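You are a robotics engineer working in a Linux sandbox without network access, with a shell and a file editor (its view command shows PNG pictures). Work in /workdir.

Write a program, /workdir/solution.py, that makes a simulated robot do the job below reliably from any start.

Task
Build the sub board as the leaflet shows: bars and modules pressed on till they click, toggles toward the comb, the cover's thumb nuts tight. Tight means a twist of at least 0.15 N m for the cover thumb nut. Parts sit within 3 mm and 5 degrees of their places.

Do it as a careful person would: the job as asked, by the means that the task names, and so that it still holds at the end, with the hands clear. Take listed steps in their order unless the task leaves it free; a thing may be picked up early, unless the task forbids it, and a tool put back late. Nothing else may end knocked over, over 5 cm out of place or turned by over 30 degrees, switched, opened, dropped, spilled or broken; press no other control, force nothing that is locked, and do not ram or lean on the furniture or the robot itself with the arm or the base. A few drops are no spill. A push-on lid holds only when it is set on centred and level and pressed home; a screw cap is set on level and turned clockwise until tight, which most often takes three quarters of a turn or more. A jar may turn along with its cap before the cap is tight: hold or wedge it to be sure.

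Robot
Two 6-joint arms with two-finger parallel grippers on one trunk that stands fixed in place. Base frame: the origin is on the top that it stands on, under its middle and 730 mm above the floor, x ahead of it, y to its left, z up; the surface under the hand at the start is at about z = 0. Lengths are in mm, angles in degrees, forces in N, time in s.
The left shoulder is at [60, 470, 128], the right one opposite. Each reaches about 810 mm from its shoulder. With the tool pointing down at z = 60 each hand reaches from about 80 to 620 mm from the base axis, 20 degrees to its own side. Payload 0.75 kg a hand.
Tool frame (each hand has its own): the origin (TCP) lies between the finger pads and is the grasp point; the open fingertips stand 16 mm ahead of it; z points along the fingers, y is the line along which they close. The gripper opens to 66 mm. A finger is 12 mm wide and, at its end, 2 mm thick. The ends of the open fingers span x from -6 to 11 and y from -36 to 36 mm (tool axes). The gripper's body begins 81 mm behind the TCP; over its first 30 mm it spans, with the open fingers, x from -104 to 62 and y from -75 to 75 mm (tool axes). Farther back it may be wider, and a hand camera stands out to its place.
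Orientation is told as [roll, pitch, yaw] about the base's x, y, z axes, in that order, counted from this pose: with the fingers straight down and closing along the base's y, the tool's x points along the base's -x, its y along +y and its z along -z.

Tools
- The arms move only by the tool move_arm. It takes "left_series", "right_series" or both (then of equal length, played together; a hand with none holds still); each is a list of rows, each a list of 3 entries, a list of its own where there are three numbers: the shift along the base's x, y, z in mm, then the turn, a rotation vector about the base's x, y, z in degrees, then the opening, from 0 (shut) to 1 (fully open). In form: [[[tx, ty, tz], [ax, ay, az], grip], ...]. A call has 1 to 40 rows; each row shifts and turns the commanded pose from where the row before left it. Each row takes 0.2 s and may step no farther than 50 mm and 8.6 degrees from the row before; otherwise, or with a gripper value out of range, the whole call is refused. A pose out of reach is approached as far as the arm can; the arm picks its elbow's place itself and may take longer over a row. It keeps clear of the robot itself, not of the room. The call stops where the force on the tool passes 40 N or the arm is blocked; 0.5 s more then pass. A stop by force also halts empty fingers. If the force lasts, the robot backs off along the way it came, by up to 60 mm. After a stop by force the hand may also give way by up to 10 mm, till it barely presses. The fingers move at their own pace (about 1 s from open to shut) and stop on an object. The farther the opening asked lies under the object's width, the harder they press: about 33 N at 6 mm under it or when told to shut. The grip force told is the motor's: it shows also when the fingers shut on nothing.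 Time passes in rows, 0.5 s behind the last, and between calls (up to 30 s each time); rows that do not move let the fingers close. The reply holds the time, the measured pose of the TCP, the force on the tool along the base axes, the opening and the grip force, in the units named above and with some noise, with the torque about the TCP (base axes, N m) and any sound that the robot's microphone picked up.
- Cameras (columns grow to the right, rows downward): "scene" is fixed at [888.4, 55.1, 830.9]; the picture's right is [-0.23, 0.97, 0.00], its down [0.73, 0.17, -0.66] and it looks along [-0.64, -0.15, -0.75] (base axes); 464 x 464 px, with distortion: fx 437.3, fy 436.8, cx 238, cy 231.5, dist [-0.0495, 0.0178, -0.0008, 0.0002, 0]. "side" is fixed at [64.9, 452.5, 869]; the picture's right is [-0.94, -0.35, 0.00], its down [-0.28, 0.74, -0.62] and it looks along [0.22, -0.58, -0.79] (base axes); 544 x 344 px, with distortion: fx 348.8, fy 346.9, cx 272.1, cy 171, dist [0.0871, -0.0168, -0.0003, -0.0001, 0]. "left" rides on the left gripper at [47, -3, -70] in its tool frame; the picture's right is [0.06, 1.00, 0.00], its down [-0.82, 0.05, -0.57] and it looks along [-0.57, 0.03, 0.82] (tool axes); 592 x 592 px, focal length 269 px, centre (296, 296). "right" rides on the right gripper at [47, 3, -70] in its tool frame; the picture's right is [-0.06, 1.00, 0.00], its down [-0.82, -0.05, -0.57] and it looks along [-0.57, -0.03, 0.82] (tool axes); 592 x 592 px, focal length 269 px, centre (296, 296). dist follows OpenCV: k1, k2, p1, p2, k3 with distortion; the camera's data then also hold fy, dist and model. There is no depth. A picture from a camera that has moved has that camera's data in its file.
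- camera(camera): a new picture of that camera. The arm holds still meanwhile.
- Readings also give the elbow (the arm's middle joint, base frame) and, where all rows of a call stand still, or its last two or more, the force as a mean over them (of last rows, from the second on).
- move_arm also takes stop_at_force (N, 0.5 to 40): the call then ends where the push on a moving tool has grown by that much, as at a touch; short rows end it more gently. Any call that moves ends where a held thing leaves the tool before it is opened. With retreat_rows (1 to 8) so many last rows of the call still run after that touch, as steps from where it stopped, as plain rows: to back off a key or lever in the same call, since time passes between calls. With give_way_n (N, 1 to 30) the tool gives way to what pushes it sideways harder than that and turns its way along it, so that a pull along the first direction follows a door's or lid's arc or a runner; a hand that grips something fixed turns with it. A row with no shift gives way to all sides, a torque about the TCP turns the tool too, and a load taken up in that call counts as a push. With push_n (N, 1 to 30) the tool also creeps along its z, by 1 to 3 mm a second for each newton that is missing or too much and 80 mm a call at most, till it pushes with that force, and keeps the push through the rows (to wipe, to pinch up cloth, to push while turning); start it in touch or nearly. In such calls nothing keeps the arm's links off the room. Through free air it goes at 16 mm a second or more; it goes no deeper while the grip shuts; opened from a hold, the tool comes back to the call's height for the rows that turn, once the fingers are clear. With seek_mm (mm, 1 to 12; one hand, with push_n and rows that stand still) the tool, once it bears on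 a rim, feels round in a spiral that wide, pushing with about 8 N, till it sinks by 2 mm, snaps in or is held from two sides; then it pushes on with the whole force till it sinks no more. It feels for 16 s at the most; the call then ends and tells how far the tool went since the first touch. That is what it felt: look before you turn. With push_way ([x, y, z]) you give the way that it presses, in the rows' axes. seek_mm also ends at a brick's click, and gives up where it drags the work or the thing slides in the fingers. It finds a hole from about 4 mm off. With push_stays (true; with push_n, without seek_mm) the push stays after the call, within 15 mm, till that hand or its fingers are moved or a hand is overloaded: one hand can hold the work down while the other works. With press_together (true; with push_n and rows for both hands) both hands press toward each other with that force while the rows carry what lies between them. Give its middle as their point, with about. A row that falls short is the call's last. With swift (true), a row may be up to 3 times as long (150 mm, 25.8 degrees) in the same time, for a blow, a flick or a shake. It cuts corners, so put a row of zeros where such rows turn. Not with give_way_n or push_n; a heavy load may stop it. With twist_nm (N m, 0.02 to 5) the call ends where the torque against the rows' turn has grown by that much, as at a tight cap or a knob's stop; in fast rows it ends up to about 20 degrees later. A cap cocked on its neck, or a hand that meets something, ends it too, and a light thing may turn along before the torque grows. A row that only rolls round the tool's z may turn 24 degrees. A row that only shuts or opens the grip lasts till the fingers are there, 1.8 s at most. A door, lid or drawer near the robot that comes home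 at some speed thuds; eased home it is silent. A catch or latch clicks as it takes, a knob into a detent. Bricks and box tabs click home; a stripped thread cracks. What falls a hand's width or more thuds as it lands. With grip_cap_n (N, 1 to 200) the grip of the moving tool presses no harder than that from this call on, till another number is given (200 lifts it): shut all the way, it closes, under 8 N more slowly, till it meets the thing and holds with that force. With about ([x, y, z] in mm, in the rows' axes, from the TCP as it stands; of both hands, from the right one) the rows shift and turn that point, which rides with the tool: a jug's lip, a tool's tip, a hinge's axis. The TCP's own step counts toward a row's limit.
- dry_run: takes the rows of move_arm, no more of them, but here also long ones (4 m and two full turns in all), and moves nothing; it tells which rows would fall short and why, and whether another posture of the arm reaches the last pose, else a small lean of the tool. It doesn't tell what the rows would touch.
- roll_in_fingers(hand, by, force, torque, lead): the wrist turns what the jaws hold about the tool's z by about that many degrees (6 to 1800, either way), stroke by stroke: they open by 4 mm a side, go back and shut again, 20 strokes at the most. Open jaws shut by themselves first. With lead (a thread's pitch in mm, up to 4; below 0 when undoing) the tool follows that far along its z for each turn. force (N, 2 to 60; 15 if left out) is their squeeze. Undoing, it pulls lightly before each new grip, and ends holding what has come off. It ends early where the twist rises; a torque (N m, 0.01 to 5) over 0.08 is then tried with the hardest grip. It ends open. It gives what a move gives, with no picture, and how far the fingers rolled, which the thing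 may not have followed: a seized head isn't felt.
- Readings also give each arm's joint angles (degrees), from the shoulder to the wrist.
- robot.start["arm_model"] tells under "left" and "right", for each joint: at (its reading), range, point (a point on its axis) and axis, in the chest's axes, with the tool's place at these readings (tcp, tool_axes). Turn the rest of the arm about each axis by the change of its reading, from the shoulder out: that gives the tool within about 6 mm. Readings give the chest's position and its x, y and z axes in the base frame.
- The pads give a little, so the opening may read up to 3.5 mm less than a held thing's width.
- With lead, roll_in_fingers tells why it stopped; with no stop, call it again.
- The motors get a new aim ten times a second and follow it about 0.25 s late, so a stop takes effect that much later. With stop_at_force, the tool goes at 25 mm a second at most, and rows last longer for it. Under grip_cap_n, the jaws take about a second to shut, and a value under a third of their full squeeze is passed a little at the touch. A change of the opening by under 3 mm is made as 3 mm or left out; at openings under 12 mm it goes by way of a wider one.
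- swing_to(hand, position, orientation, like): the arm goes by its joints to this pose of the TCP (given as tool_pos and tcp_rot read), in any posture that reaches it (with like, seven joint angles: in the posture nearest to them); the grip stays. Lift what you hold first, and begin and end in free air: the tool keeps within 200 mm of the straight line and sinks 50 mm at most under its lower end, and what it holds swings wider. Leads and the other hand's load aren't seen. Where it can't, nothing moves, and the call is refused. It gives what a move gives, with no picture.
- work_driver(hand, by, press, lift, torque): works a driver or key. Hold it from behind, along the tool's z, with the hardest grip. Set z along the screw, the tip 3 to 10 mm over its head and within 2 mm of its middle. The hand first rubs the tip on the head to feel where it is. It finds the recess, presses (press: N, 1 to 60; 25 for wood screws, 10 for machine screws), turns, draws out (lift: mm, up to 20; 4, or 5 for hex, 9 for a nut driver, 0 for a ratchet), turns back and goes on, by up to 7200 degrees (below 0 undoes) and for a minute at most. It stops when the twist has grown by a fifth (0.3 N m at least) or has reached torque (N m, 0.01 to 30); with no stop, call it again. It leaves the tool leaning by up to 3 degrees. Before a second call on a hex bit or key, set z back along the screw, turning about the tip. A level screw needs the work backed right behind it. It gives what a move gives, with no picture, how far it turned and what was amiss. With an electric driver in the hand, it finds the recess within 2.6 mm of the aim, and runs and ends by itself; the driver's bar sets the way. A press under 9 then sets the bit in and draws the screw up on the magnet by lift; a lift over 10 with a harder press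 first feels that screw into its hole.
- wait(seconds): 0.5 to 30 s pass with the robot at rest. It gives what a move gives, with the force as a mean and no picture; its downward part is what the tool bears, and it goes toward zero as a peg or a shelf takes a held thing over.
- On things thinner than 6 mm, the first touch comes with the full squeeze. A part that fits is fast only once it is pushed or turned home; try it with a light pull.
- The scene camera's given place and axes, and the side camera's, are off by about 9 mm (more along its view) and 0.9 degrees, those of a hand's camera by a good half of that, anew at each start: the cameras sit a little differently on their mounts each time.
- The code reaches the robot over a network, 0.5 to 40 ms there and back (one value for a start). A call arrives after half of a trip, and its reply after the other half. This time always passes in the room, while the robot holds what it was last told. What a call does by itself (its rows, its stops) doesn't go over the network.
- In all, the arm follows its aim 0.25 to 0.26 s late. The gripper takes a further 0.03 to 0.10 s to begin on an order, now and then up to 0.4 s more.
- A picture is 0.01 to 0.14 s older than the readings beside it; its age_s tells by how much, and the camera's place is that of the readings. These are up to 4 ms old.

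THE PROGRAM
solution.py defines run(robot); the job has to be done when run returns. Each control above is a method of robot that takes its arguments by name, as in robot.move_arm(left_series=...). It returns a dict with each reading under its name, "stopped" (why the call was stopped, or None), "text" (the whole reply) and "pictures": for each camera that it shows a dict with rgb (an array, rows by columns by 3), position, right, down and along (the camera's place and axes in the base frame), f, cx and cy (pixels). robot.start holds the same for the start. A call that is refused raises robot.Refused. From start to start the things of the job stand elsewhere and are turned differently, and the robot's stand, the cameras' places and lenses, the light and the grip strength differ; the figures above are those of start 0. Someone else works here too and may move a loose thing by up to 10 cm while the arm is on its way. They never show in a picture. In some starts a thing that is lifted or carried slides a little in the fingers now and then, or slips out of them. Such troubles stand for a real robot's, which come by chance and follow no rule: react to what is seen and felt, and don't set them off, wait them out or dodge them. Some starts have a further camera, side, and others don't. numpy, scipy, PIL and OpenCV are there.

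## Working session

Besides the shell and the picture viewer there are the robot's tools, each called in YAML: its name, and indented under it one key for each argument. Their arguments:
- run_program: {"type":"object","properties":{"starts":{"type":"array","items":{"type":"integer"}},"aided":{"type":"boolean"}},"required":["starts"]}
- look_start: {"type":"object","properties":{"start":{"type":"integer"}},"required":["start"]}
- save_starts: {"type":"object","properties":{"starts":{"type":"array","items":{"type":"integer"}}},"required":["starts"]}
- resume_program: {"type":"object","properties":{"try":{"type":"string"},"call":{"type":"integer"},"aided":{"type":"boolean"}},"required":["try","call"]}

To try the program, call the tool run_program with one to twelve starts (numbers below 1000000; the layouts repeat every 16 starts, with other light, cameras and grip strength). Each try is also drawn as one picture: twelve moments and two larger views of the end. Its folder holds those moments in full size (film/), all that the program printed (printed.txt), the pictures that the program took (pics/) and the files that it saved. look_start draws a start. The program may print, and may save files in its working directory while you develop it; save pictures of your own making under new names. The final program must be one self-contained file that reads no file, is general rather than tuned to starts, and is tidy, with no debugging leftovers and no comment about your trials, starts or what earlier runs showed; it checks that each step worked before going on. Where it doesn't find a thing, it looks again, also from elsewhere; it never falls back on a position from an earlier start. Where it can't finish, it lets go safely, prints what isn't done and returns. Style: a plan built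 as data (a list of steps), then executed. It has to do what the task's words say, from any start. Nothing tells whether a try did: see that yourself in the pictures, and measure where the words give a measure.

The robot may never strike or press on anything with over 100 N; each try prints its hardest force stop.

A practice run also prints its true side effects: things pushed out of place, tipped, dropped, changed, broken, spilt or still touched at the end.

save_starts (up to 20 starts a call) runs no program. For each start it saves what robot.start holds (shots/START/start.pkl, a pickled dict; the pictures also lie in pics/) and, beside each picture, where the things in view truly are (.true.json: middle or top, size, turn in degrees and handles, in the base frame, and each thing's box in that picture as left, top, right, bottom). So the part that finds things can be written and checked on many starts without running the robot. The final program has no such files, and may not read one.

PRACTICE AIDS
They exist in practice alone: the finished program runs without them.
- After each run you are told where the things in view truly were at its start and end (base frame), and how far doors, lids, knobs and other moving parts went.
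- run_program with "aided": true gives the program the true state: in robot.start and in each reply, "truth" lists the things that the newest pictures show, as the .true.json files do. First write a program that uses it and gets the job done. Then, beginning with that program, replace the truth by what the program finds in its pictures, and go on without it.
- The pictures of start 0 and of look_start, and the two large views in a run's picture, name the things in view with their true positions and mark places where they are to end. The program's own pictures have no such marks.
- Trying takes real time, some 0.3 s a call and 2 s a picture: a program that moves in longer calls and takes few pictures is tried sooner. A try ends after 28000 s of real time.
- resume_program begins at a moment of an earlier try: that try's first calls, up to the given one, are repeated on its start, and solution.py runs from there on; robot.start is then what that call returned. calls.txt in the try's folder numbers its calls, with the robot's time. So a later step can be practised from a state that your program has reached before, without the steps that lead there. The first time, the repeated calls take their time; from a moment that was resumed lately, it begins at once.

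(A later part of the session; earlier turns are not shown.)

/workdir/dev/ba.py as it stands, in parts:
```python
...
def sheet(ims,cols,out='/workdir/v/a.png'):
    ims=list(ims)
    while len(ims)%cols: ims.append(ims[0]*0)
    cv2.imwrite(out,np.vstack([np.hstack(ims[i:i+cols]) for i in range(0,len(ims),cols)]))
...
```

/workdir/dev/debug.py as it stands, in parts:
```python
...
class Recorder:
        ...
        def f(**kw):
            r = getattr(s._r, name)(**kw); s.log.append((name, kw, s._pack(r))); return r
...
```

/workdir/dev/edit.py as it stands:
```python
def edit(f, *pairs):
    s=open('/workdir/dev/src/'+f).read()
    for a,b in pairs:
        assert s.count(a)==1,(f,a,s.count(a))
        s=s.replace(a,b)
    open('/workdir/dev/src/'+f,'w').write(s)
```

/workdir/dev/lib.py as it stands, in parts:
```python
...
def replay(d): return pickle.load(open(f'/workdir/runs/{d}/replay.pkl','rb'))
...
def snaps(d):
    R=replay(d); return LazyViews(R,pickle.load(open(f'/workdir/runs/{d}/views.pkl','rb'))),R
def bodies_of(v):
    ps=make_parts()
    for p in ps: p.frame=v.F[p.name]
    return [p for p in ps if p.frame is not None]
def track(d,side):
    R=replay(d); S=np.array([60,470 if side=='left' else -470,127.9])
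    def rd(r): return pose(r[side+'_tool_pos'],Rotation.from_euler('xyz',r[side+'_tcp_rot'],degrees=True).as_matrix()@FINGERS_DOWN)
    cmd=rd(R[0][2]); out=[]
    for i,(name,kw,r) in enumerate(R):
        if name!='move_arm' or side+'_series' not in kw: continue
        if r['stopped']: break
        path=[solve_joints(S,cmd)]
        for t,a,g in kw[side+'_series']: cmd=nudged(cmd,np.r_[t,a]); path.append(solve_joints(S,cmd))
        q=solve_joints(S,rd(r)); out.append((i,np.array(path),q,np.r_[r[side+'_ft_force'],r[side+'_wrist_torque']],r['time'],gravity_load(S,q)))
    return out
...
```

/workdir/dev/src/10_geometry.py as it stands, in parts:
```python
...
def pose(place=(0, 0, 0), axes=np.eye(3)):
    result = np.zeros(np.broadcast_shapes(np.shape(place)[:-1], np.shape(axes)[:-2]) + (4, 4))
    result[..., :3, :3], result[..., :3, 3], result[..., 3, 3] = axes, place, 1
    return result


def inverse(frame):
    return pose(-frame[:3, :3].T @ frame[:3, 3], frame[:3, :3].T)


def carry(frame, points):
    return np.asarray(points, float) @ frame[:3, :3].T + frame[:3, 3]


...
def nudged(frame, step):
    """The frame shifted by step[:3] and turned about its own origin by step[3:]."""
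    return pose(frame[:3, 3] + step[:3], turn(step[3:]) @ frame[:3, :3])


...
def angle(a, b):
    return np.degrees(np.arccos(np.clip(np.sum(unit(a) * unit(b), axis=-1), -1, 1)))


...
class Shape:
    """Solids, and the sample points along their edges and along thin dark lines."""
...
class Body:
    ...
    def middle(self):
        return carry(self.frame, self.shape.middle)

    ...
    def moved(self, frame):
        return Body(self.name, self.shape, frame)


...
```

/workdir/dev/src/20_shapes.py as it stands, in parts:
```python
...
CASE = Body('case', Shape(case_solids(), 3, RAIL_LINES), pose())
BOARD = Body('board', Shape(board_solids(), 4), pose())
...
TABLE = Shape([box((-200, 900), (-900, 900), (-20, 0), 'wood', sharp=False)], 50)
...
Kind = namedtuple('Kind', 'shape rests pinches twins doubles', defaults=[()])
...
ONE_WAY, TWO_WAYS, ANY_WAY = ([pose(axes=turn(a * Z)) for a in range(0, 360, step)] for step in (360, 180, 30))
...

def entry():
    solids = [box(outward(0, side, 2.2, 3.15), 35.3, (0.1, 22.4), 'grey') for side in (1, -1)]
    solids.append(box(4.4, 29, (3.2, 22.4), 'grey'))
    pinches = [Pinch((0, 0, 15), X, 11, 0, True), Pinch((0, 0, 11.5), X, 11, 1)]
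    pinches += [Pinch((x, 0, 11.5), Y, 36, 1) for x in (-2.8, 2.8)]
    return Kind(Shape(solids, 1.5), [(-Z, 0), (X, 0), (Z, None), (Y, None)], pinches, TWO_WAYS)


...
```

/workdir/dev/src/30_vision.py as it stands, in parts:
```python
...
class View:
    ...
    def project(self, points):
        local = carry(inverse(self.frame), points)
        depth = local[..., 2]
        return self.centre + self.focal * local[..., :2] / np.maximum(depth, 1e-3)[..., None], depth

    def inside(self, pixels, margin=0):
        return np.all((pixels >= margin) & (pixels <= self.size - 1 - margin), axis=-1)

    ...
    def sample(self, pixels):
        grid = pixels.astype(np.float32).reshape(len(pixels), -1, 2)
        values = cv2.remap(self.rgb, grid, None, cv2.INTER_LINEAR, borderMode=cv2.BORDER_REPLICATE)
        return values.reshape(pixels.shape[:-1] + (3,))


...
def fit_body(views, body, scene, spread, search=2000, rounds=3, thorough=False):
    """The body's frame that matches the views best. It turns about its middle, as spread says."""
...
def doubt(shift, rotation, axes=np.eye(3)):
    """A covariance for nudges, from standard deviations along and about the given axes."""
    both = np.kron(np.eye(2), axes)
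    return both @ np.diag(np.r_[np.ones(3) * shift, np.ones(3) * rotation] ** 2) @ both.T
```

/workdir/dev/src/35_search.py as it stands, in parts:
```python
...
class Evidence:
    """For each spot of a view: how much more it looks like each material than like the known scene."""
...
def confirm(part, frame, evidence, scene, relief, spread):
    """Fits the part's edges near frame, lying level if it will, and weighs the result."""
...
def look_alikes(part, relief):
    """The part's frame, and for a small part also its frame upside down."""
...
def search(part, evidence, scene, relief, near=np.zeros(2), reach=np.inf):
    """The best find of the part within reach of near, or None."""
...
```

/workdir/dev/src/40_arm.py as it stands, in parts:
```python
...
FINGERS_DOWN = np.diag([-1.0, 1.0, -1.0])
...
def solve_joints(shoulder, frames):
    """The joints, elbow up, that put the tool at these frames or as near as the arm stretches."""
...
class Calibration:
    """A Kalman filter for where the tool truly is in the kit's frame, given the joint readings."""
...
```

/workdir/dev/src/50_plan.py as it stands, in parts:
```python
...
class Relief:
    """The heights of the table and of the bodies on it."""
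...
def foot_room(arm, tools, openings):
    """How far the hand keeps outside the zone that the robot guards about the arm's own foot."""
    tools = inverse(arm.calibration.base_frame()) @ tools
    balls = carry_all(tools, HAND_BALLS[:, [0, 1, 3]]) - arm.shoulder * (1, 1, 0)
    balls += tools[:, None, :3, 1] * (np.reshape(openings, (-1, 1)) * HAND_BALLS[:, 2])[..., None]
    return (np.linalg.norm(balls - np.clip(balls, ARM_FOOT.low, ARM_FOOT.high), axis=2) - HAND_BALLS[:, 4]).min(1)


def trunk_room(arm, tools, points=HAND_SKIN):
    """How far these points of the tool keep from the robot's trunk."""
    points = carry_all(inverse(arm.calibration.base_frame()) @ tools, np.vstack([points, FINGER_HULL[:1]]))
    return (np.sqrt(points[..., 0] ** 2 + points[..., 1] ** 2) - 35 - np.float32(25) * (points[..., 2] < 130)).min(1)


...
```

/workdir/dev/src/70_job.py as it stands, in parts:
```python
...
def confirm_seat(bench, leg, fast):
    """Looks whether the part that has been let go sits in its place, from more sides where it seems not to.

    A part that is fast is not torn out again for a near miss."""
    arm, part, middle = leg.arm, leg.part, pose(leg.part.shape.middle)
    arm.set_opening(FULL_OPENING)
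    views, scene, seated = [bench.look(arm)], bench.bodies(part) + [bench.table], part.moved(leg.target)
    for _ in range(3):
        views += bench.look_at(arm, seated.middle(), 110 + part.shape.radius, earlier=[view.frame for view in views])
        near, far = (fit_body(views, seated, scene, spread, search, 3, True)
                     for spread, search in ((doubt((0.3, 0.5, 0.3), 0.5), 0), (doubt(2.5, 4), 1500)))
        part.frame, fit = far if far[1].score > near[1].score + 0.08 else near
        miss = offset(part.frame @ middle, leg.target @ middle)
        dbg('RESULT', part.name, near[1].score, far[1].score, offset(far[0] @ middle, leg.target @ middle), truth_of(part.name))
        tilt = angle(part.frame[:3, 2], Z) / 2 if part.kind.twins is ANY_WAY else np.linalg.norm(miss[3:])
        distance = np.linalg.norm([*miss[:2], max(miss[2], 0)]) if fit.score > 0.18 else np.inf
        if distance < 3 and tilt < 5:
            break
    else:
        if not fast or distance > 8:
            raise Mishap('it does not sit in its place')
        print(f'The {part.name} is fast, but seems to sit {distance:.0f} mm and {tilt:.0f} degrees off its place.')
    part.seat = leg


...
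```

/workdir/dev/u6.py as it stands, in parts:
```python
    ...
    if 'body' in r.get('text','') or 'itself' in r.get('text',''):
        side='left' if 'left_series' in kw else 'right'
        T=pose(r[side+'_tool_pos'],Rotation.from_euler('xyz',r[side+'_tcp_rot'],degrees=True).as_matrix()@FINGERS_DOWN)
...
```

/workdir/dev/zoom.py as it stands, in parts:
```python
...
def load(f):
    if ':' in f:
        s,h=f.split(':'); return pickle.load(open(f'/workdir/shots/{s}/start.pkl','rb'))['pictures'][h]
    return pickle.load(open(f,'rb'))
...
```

View /workdir/v/a.png

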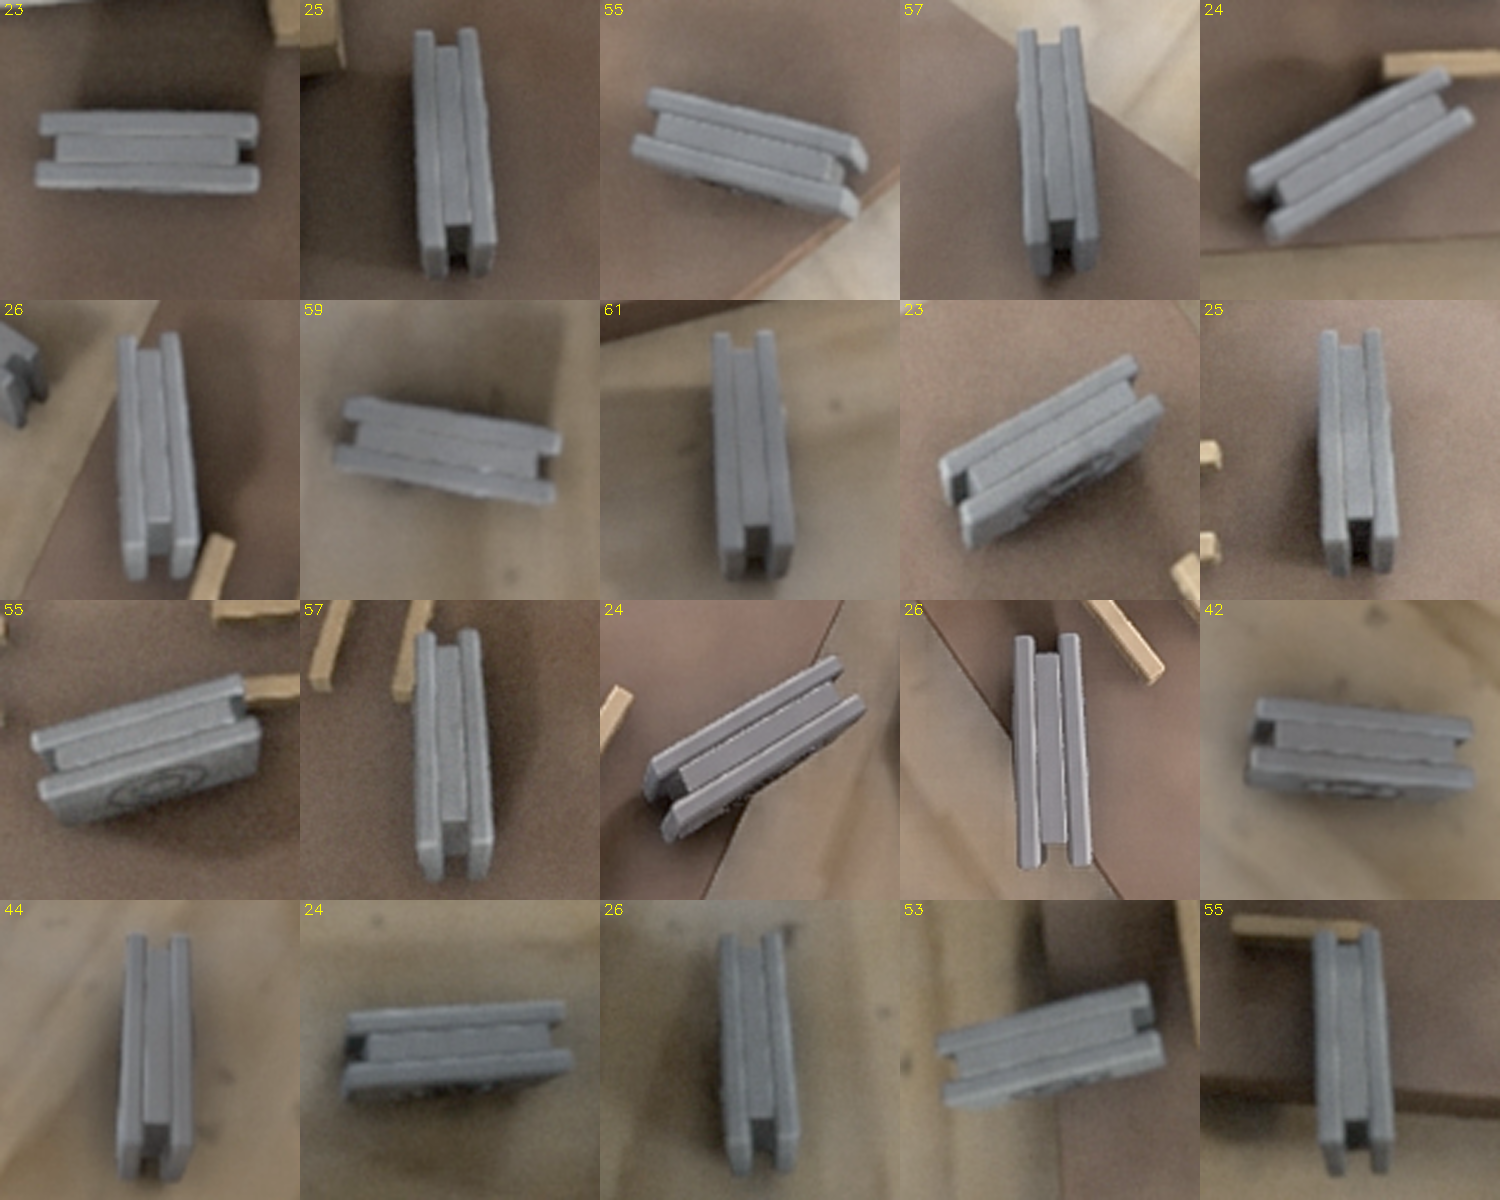

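```bash
cd /workdir/dev; sed -n '/^class Shape/,/^class Body/p' src/10_geometry.py; cat > z2.py <<'E'
# rectified faces of entries
from lib import *
def rect(v,b,s):
    ys,zs=np.meshgrid(np.arange(-20,20,0.1),np.arange(26,-4,-0.1))
    P=np.stack([np.full_like(ys,s*5.35),ys,zs],-1)
    return v.sample(v.project(carry(b.frame,P))[0])
ims=[]
def add(d,calls,name=None):
    V,R=snaps(d)
    for i in calls:
        v=V[i]
        for b in bodies_of(v):
            if 'entry' not in b.name or (name and name not in b.name): continue
            scene=bodies_of(v)+[CASE,BOARD]
            fr,fit=fit_body([v],b,scene,doubt(0.7,1.0),200,3); b=b.moved(fr)
            e=carry(inverse(b.frame),v.eye); s=np.sign(e[0])
            px=v.project(b.middle())[0]
            if abs(e[0])/np.linalg.norm(e)<0.5 or not v.inside(px,30) or np.linalg.norm(e)>190 or fit.support<20: continue
            im=rect(v,b,s); im=np.clip((im-im[100:200,100:300].mean())*3+150,0,255).astype(np.uint8)
            for z in (0.1,11.25,22.4): im[int((26-z)*10),::4]=(255,0,0)
            cv2.putText(im,f'{d[-4:]} {i} {angle(b.frame[:3,2],Z):.0f}',(5,15),0,.5,(255,255,0)); ims.append(im)
add('022_start1017',[95,117,139,161],'2')
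for d in ('022_start1016','022_start1008','022_start1019','022_start1011'):
    V,R=snaps(d); n=len(ims)
    for i in list(V)[:12]+[k for k in V if k>150]:
        if len(ims)>=n+3: break
        if V.rows[i][0] is None: add(d,[i])
sheet(ims[:16],4)
E
python3 z2.py && echo ok
```

```text
class Shape:
    """Solids, and the sample points along their edges and along thin dark lines."""

    def __init__(self, solids, spacing, lines=()):
        self.solids = solids
        self.low = np.array([s.low for s in solids])
        self.high = np.array([s.high for s in solids])
        self.round = np.array([s.round for s in solids])
        self.material = np.array([MATERIALS.index(s.material) for s in solids])
        self.bounds = np.array([self.low.min(0), self.high.max(0)])
        self.middle = self.bounds.mean(0)
        self.radius = np.linalg.norm(self.bounds[1] - self.middle)
        self.spacing = spacing
        runs = [run for i, s in enumerate(solids) if s.sharp for run in self._runs(i, s)]
        runs += [self._run(-1 - i, np.array(a, float), np.array(b, float)) for i, (a, b) in enumerate(lines)]
        runs = np.vstack(runs + [np.zeros((0, 7))])
        runs = runs[np.unique(np.round(runs[:, :6] * 4), axis=0, return_index=True)[1]]
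        runs = runs[self.distance(runs[:, :3]) > -0.1]
        self.points, self.tangents, self.owner = runs[:, :3], runs[:, 3:6], runs[:, 6].astype(int)

    def _run(self, owner, start, end):
        count = int(round(np.linalg.norm(end - start) / self.spacing))
        along = (np.arange(count)[:, None] + 0.5) / max(count, 1)
        return np.c_[start + along * (end - start), np.tile(np.r_[unit(end - start), owner], (count, 1))]

    def _runs(self, owner, solid):
        low, high = solid.low, solid.high
        levels = [high[2]] if high[2] - low[2] < 0.3 else [low[2], high[2]]
        if solid.round:
            radius, middle = (high[0] - low[0]) / 2, (low + high) / 2
            count = max(10, int(2 * np.pi * radius / self.spacing))
            a = np.arange(count) * 2 * np.pi / count
            for z in levels:
                yield np.c_[middle[0] + radius * np.cos(a), middle[1] + radius * np.sin(a), 0 * a + z,
                            -np.sin(a), np.cos(a), 0 * a, 0 * a + owner]
            return
        for z in levels:
            for y in (low[1], high[1]):
                yield self._run(owner, np.array([low[0], y, z]), np.array([high[0], y, z]))
            for x in (low[0], high[0]):
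                yield self._run(owner, np.array([x, low[1], z]), np.array([x, high[1], z]))
        for x, y in itertools.product((low[0], high[0]), (low[1], high[1])):
            yield self._run(owner, np.array([x, y, low[2]]), np.array([x, y, high[2]]))

    def edges(self, eye):
        """Points, tangents and owners of all edges, with the rods' outlines as seen from eye."""
        runs = [np.c_[self.points, self.tangents, self.owner]]
        for i in np.flatnonzero(self.round & (self.high[:, 2] - self.low[:, 2] > 2)):
            middle, radius = (self.low[i, :2] + self.high[i, :2]) / 2, (self.high[i, 0] - self.low[i, 0]) / 2
            away = eye[:2] - middle
            if self.solids[i].sharp and np.hypot(*away) > 1.05 * radius:
                for a in np.arctan2(away[1], away[0]) + np.array([1, -1]) * np.arccos(radius / np.hypot(*away)):
                    foot = middle + radius * np.array([np.cos(a), np.sin(a)])
                    runs.append(self._run(i, np.r_[foot, self.low[i, 2]], np.r_[foot, self.high[i, 2]]))
        runs = np.vstack(runs)
        return runs[:, :3], runs[:, 3:6], runs[:, 6].astype(int)

    def distance(self, points):
        """Signed distance of points from the nearest solid."""
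        half = (self.high - self.low) / 2
        rel = np.abs(points[:, None] - (self.low + half))
        gap = rel - half
        if self.round.any():
            gap[:, self.round, 0] = np.hypot(rel[:, self.round, 0], rel[:, self.round, 1]) - half[self.round, 0]
            gap[:, self.round, 1] = -1e3
        outside = np.sqrt((np.maximum(gap, 0) ** 2).sum(2))
        return (outside + np.minimum(gap.max(2), 0)).min(1)

    def cast(self, eye, rays):
        """For each ray from eye: how far it runs, and the solid and the normal that it meets."""
        slope = (1 / np.where(np.abs(rays) < 1e-9, 1e-9, rays)).astype(np.float32)
        near, far = [], []
        for k in range(3):
            a = slope[:, k, None] * (self.low[:, k] - eye[k]).astype(np.float32)
            b = slope[:, k, None] * (self.high[:, k] - eye[k]).astype(np.float32)
            near.append(np.minimum(a, b))
            far.append(np.maximum(a, b))
        if self.round.any():
            rel = eye[:2] - (self.low + self.high)[self.round, :2] / 2
            flat = np.maximum((rays[:, :2] ** 2).sum(1), 1e-12)[:, None]
            mid = -(rays[:, :2] @ rel.T) / flat
            square = mid ** 2 - ((rel ** 2).sum(1) - ((self.high - self.low)[self.round, 0] / 2) ** 2) / flat
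            half = np.where(square > 0, np.sqrt(np.abs(square)), -1.0)
            for k in range(2):
                near[k][:, self.round], far[k][:, self.round] = mid - half, mid + half
        enter = np.maximum(np.maximum(near[0], near[1]), near[2])
        enter[(enter > np.minimum(np.minimum(far[0], far[1]), far[2])) | (enter <= 0)] = np.inf
        rows, solid = np.arange(len(rays)), enter.argmin(1)
        depth = enter[rows, solid]
        axis = np.argmax([n[rows, solid] for n in near], axis=0)
        normal = -np.eye(3)[axis] * np.sign(rays)
        side = self.round[solid] & (axis < 2) & np.isfinite(depth)
        if side.any():
            spot = eye + rays[side] * depth[side, None] - (self.low + self.high)[solid[side]] / 2
            normal[side] = unit(spot * [1, 1, 0])
        return depth, solid, normal


class Body:
ok
```

View /workdir/v/a.png

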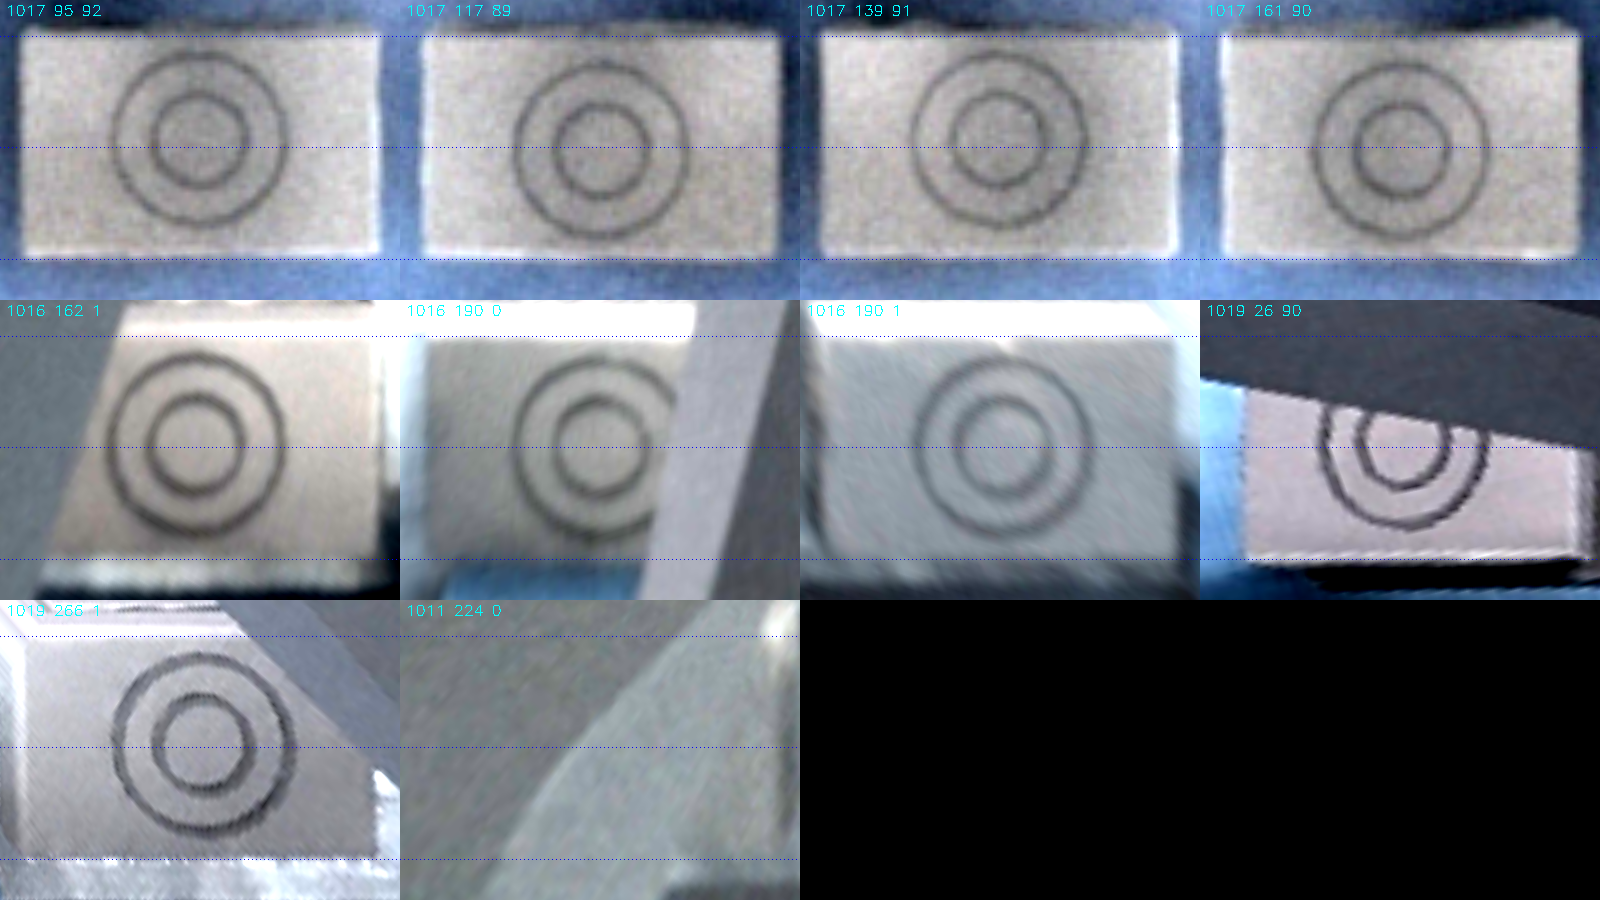

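```bash
cd /workdir/dev; python3 - <<'E'
from edit import edit
edit('20_shapes.py',
("""    return Kind(Shape(solids, 1.5), [(-Z, 0), (X, 0), (Z, None), (Y, None)], pinches, TWO_WAYS)""",
"""    rings = [[(x, radius * np.cos(a), RING_Z + radius * np.sin(a)) for a in np.linspace(0, 2 * np.pi, count)]
             for x in (-RING_X, RING_X) for radius, count in ((8.65, 37), (4.7, 21))]
    lines = [pair for ring in rings for pair in zip(ring, ring[1:])]
    return Kind(Shape(solids, 1.5, lines), [(-Z, 0), (X, 0), (Z, None), (Y, None)], pinches, TWO_WAYS)"""),
("def entry():","RING_X, RING_Z = 5.6, 11.8\n\n\ndef entry():"))
E
cat > z3.py <<'E'
# flip test of entries on recorded examine views
from lib import *
import lib
def cases(d):
    V,R=snaps(d)
    for l in open(f'/workdir/runs/{d}/log.txt'):
        m=re.match(r'\[(\d+)\] examine (cable entry \d)',l)
        if m: yield int(m[1]),m[2],[V[k] for k in sorted(k for k in V if k<=int(m[1]))[-2:]]
for d in sys.argv[1:]:
    for i,name,views in cases(d):
        bs=bodies_of(views[-1]); p=[b for b in bs if b.name==name][0]; tilt=angle(p.frame[:3,2],Z)
        if (tilt<20)!=bool(os.environ.get('UP')) or (d.endswith('1017') and i>175): continue
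        scene=[b for b in bs if b is not p]+[CASE,BOARD,Body('table',TABLE,pose())]; relief=Relief(scene[:-1])
        ev=[Evidence(v,scene) for v in views]
        fs=[confirm(p,f,ev,scene,relief,doubt(2.5,5)) for f in look_alikes(p,relief)]
        print(d[4:],i,'tilt %3.0f'%tilt,' '.join('%.2f/%.2f/%.2f'%(f.fill,f.fit.score,f.worth) for f in fs),'diff %+.2f'%(fs[0].worth-fs[1].worth),fs[0].frame[:3,2])
E
python3 z3.py 022_start1017 022_start1019 021_start11 021_start7
```

```text
start1017 77 tilt  90 0.93/0.70/1.12 0.90/0.53/0.98 diff +0.14 [-0.91 -0.42 -0.02]
start1017 95 tilt  90 0.98/0.75/1.20 0.97/0.56/1.04 diff +0.15 [-1.    0.01 -0.1 ]
start1017 99 tilt  87 0.96/0.62/1.10 0.96/0.67/1.15 diff -0.06 [ 0.99 -0.01  0.16]
start1017 117 tilt  90 0.95/0.67/1.14 0.97/0.71/1.19 diff -0.05 [-0.99  0.01  0.11]
start1017 121 tilt  90 0.97/0.69/1.18 0.97/0.64/1.12 diff +0.06 [ 1.   -0.01  0.  ]
start1017 139 tilt  90 0.98/0.74/1.19 0.96/0.56/1.04 diff +0.15 [-1.   -0.   -0.09]
start1017 143 tilt  87 0.96/0.63/1.12 0.97/0.68/1.17 diff -0.05 [0.99 0.   0.15]
start1017 161 tilt  90 0.94/0.67/1.14 0.95/0.72/1.19 diff -0.05 [-0.99 -0.    0.13]
start1017 165 tilt  92 0.98/0.67/1.16 0.97/0.65/1.13 diff +0.03 [ 1. -0.  0.]
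start1017 169 tilt  91 0.94/0.60/1.07 0.96/0.70/1.18 diff -0.11 [-1.    0.    0.03]
start1017 173 tilt  90 0.98/0.67/1.16 0.97/0.65/1.13 diff +0.03 [1. 0. 0.]
start1019 82 tilt  90 0.87/0.66/1.10 0.84/0.50/0.92 diff +0.18 [-0.97  0.24 -0.  ]
start1019 178 tilt  90 0.67/0.48/0.73 0.73/0.43/0.80 diff -0.07 [-0.08 -1.   -0.05]
start1019 183 tilt  90 0.71/0.34/0.69 0.64/0.34/0.66 diff +0.03 [0.01 1.   0.  ]
start1019 214 tilt  90 0.74/0.62/0.99 0.72/0.60/0.96 diff +0.03 [-0.86 -0.51  0.  ]
start11 75 tilt  90 -0.01/0.24/0.23 -0.04/0.29/0.27 diff -0.04 [ 0.97 -0.25  0.01]
start11 83 tilt  90 0.95/0.43/0.91 0.98/0.47/0.90 diff +0.00 [ 0.98 -0.18  0.  ]
start11 91 tilt  90 0.84/0.55/0.97 0.81/0.43/0.83 diff +0.14 [-0.98  0.19  0.01]
start11 198 tilt  90 0.51/0.30/0.55 0.50/0.31/0.57 diff -0.02 [0.06 1.   0.  ]
start11 202 tilt  90 0.81/0.46/0.82 0.81/0.45/0.81 diff +0.01 [-0.1  -0.99  0.12]
start11 213 tilt  83 0.69/0.39/0.74 0.67/0.38/0.72 diff +0.02 [-0.11 -0.99 -0.  ]
start11 224 tilt  90 0.80/0.35/0.75 0.76/0.33/0.71 diff +0.04 [-0.13 -0.99  0.  ]
start11 229 tilt  90 0.53/0.30/0.56 0.62/0.32/0.45 diff +0.11 [ 0.07  1.   -0.  ]
start11 255 tilt  90 0.82/0.60/1.01 0.80/0.55/0.95 diff +0.06 [ 0.51 -0.86  0.  ]
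start7 116 tilt  32 0.88/0.59/1.03 0.81/0.55/0.95 diff +0.07 [-0.62 -0.08  0.78]
start7 127 tilt  39 0.92/0.68/1.14 0.86/0.62/1.05 diff +0.09 [-0.61 -0.07  0.79]
```

```bash
cd /workdir/dev; cat > z4.py <<'E'
# guard events: the pose at which the robot's body was met, and my model's room there
from lib import *
class A: pass
def rd(r,side): return pose(r[side+'_tool_pos'],Rotation.from_euler('xyz',r[side+'_tcp_rot'],degrees=True).as_matrix()@FINGERS_DOWN)
seen=[]
for d in sys.argv[1:]:
    R=replay(d); C={c[0]:c for c in pickle.load(open(f'/workdir/runs/{d}/cmds.pkl','rb'))}
    for i,(name,kw,r) in enumerate(R):
        if name!='move_arm' or "robot's body" not in r['text']: continue
        side='left' if 'left_series' in kw else 'right'; a=A(); a.shoulder=np.array([60,470 if side=='left' else -470,127.9]); a.calibration=Calibration(a.shoulder,pose())
        m=re.search(r'row (\d+): the arm would',r['text']); rows=kw[side+'_series']; cmd=C[i][2]
        k=int(m[1]) if m else int(re.search(r'in row (\d+)',r['text'])[1])
        fr=[cmd]
        for t,w,g in rows[::-1]: fr.append(nudged(fr[-1],-np.r_[t,w]))
        fr=np.array(fr[::-1]); t=rd(r,side); q=solve_joints(a.shoulder,t); op=r[side+'_opening']
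        if any(np.abs(q-s).max()<4 for s in seen): continue
        seen.append(q)
        print(d[4:],i,'row %d/%d'%(k,len(rows)),'at',t[:3,3].round(),'q',q.round(),'op %.0f'%op,'foot here %.0f row %.0f end %.0f'%tuple(foot_room(a,np.array([t,fr[k],fr[-1]]),op)),'trunk %.0f'%trunk_room(a,t[None])[0],'end',fr[-1][:3,3].round(),solve_joints(a.shoulder,fr[-1]).round(), '' if m else 'BLOCKED')
E
python3 z4.py $(cd ../runs; ls -d 022_* 021_*) 2>&1 | cut -c1-230
```

```text
start11 205 row 3/5 at [ 231. -490.   38.] q [-42.  -5. 147.  32.  67.  35.] op 33 foot here 11 row 11 end 9 trunk 468 end [ 231. -489.   28.] [-41.  -3. 148.  33.  65.  34.] 
start11 216 row 2/5 at [ 232. -486.   42.] q [ -51.   11.  144.   39.   80. -160.] op 17 foot here 15 row 15 end 12 trunk 466 end [ 232. -485.   27.] [ -51.   15.  144.   39.   77. -162.] 
start12 803 row 14/14 at [ 131. -372.  100.] q [  55.  -41.  149.   -1.   75. -152.] op 66 foot here 1 row -12 end -12 trunk 277 end [ 129. -370.   78.] [  57.  -39.  153.   -1.   69. -150.] 
start15 934 row 24/25 at [ 188. -536.   70.] q [ -55.   -6.  141.   20.   82. -156.] op 35 foot here 2 row 3 end 2 trunk 497 end [ 190. -540.   50.] [ -55.   -2.  142.   20.   78. -158.] 
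start15 939 row 3/5 at [ 191. -539.   31.] q [ -54.    3.  141.   20.   75. -161.] op 47 foot here -2 row -4 end -4 trunk 501 end [ 189. -538.   18.] [ -55.    6.  142.   20.   72. -163.] 
start15 942 row 7/13 at [ 190. -536.   97.] q [ -51.  -10.  138.   17.   88. -153.] op 66 foot here 7 row 9 end 22 trunk 498 end [ 204. -531.   89.] [ -18.  -26.  143.   -4.   72. -141.] BLOCKED
start15 950 row 2/5 at [ 194. -545.   37.] q [-46. -10. 146.  14.  65.  30.] op 38 foot here 6 row 1 end -5 trunk 485 end [ 190. -539.   16.] [-46.  -7. 149.  16.  60.  28.] 
start15 961 row 2/4 at [ 189. -541.   32.] q [-53.   1. 142.  19.  73.  21.] op 47 foot here -3 row -5 end -4 trunk 503 end [ 190. -538.   15.] [-52.   4. 143.  19.  69.  20.] 
start7 119 row 2/5 at [ 179. -408.   52.] q [ 28. -30. 154.  -1.  61.  20.] op 24 foot here 2 row 2 end -6 trunk 306 end [ 178. -408.   34.] [ 29. -25. 155.  -1.  57.  20.] 
start7 142 row 6/13 at [ 208. -480.   81.] q [ -25.    1.  134.   15.   91. -153.] op 66 foot here 9 row 7 end 24 trunk 452 end [ 217. -468.  104.] [   5.  -36.  146.   -4.   69. -115.] 
start1011 85 row 2/3 at [ 201. -474.   70.] q [-10. -34. 152.   7.  64.  37.] op 24 foot here 11 row 6 end 4 trunk 422 end [ 201. -475.   57.] [-11. -32. 154.   7.  60.  36.] 
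start1014 91 row 3/4 at [ 200. -411.   51.] q [ 21. -28. 152.   2.  58.  71.] op 21 foot here 5 row 1 end -1 trunk 335 end [ 199. -410.   42.] [ 21. -26. 154.   2.  55.  72.] 
start1016 92 row 18/19 at [ 194. -499.  100.] q [ -4. -32. 145.  -5.  76. -91.] op 46 foot here 9 row 4 end -4 trunk 395 end [ 195. -499.   75.] [ -5. -28. 148.  -5.  70. -91.] 
start1016 108 row 16/17 at [ 182. -499.   98.] q [ -33.  -16.  140.   12.   88. -125.] op 46 foot here 2 row -5 end -12 trunk 453 end [ 183. -498.   72.] [ -33.  -12.  143.   13.   82. -127.] 
start1016 115 row 29/30 at [ 187. -505.   97.] q [-22. -22. 141.   5.  83.  67.] op 46 foot here 6 row -6 end -10 trunk 463 end [ 186. -506.   70.] [-22. -18. 144.   4.  76.  68.] 
start1016 126 row 4/8 at [ 209. -507.   90.] q [  5. -23. 143. -15.  76. 105.] op 65 foot here 11 row 8 end 4 trunk 437 end [ 187. -521.  107.] [-12. -36. 146.  -7.  76. 107.] 
start1020 724 row 2/15 at [ 141. -342.   84.] q [ 58. -24. 144.  -0.  72. -87.] op 66 foot here 7 row 10 end 16 trunk 219 end [ 146. -361.   55.] [ 53. -32. 154.  -1.  60.  -4.] 
start1020 924 row 20/20 at [ 176. -396.   95.] q [ 32. -29. 144.   0.  76. -85.] op 66 foot here -3 row -8 end -8 trunk 292 end [ 177. -395.   85.] [ 32. -28. 146.   0.  74. -85.] 
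start1020 929 row 27/28 at [ 178. -414.   99.] q [ 20. -27. 143.   4.  80.  20.] op 35 foot here 13 row -2 end -5 trunk 345 end [ 177. -415.   52.] [ 19. -21. 149.   4.  68.  18.] 
start1020 933 row 23/23 at [ 188. -392.   96.] q [ 31. -26. 142.   0.  76. -57.] op 66 foot here 12 row 4 end 4 trunk 298 end [ 187. -393.   84.] [ 32. -25. 144.  -0.  73. -57.] 
start1020 936 row 12/16 at [ 179. -412.   84.] q [ 21. -25. 145.   3.  76.   9.] op 35 foot here 9 row 6 end -5 trunk 342 end [ 177. -415.   52.] [ 19. -21. 149.   4.  68.  18.] 
start1020 940 row 10/14 at [ 185. -403.   91.] q [ 26. -26. 144.   2.  76. -31.] op 66 foot here 14 row 10 end 4 trunk 333 end [ 187. -393.   84.] [ 32. -25. 144.  -0.  73. -57.] 
start1020 952 row 29/31 at [ 172. -413.   98.] q [  28.  -26.  143.   -1.   82. -151.] op 35 foot here 9 row 7 end -8 trunk 331 end [ 172. -413.   54.] [  28.  -19.  148.   -1.   70. -151.] 
start1020 956 row 9/9 at [ 163. -411.  100.] q [  30.  -39.  148.   -0.   77. -147.] op 66 foot here 2 row -8 end -8 trunk 327 end [ 162. -410.   88.] [  31.  -37.  150.   -0.   74. -147.] 
start1022 948 row 15/16 at [ 142. -347.   97.] q [ 56. -29. 144.   0.  74. -91.] op 66 foot here 9 row 6 end -2 trunk 230 end [ 142. -348.   80.] [ 56. -28. 147.   0.  70. -91.] 
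```

```bash
cd /workdir/dev; ls -la src; wc -l src/*; cat build.sh
```

```text
total 136
drwxr-xr-x 2 agent agent  4096 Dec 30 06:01 .
drwxr-xr-x 7 agent agent  4096 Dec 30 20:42 ..
-rw-r--r-- 1 agent agent 11345 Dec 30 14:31 10_geometry.py
-rw-r--r-- 1 agent agent 11372 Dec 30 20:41 20_shapes.py
-rw-r--r-- 1 agent agent 14057 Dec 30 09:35 30_vision.py
-rw-r--r-- 1 agent agent 16292 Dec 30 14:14 35_search.py
-rw-r--r-- 1 agent agent 17965 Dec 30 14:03 40_arm.py
-rw-r--r-- 1 agent agent 16227 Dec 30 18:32 50_plan.py
-rw-r--r-- 1 agent agent 11872 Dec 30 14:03 60_bench.py
-rw-r--r-- 1 agent agent 10939 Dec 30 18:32 65_hands.py
-rw-r--r-- 1 agent agent  8619 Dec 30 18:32 70_job.py
   259 src/10_geometry.py
   192 src/20_shapes.py
   280 src/30_vision.py
   292 src/35_search.py
   362 src/40_arm.py
   276 src/50_plan.py
   222 src/60_bench.py
   243 src/65_hands.py
   166 src/70_job.py
  2292 total
#!/bin/bash
# build.sh [experiment.py]: dev build with recorder; build.sh final: the plain program
cd /workdir/dev
join() { first=1; for f in "$@"; do [ $first = 1 ] || printf '\n\n'; first=0; cat $f; done; }
if [ "$1" = final ]; then join src/*.py > ../solution.py
else (join src/*.py; echo; echo "main = globals().get('run')"; cat debug.py; [ -f hooks.py ] && cat hooks.py; [ -n "$1" ] && cat "$@") > ../solution.py; fi
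cd ..; python3 -c "import solution" && wc -l solution.py
```

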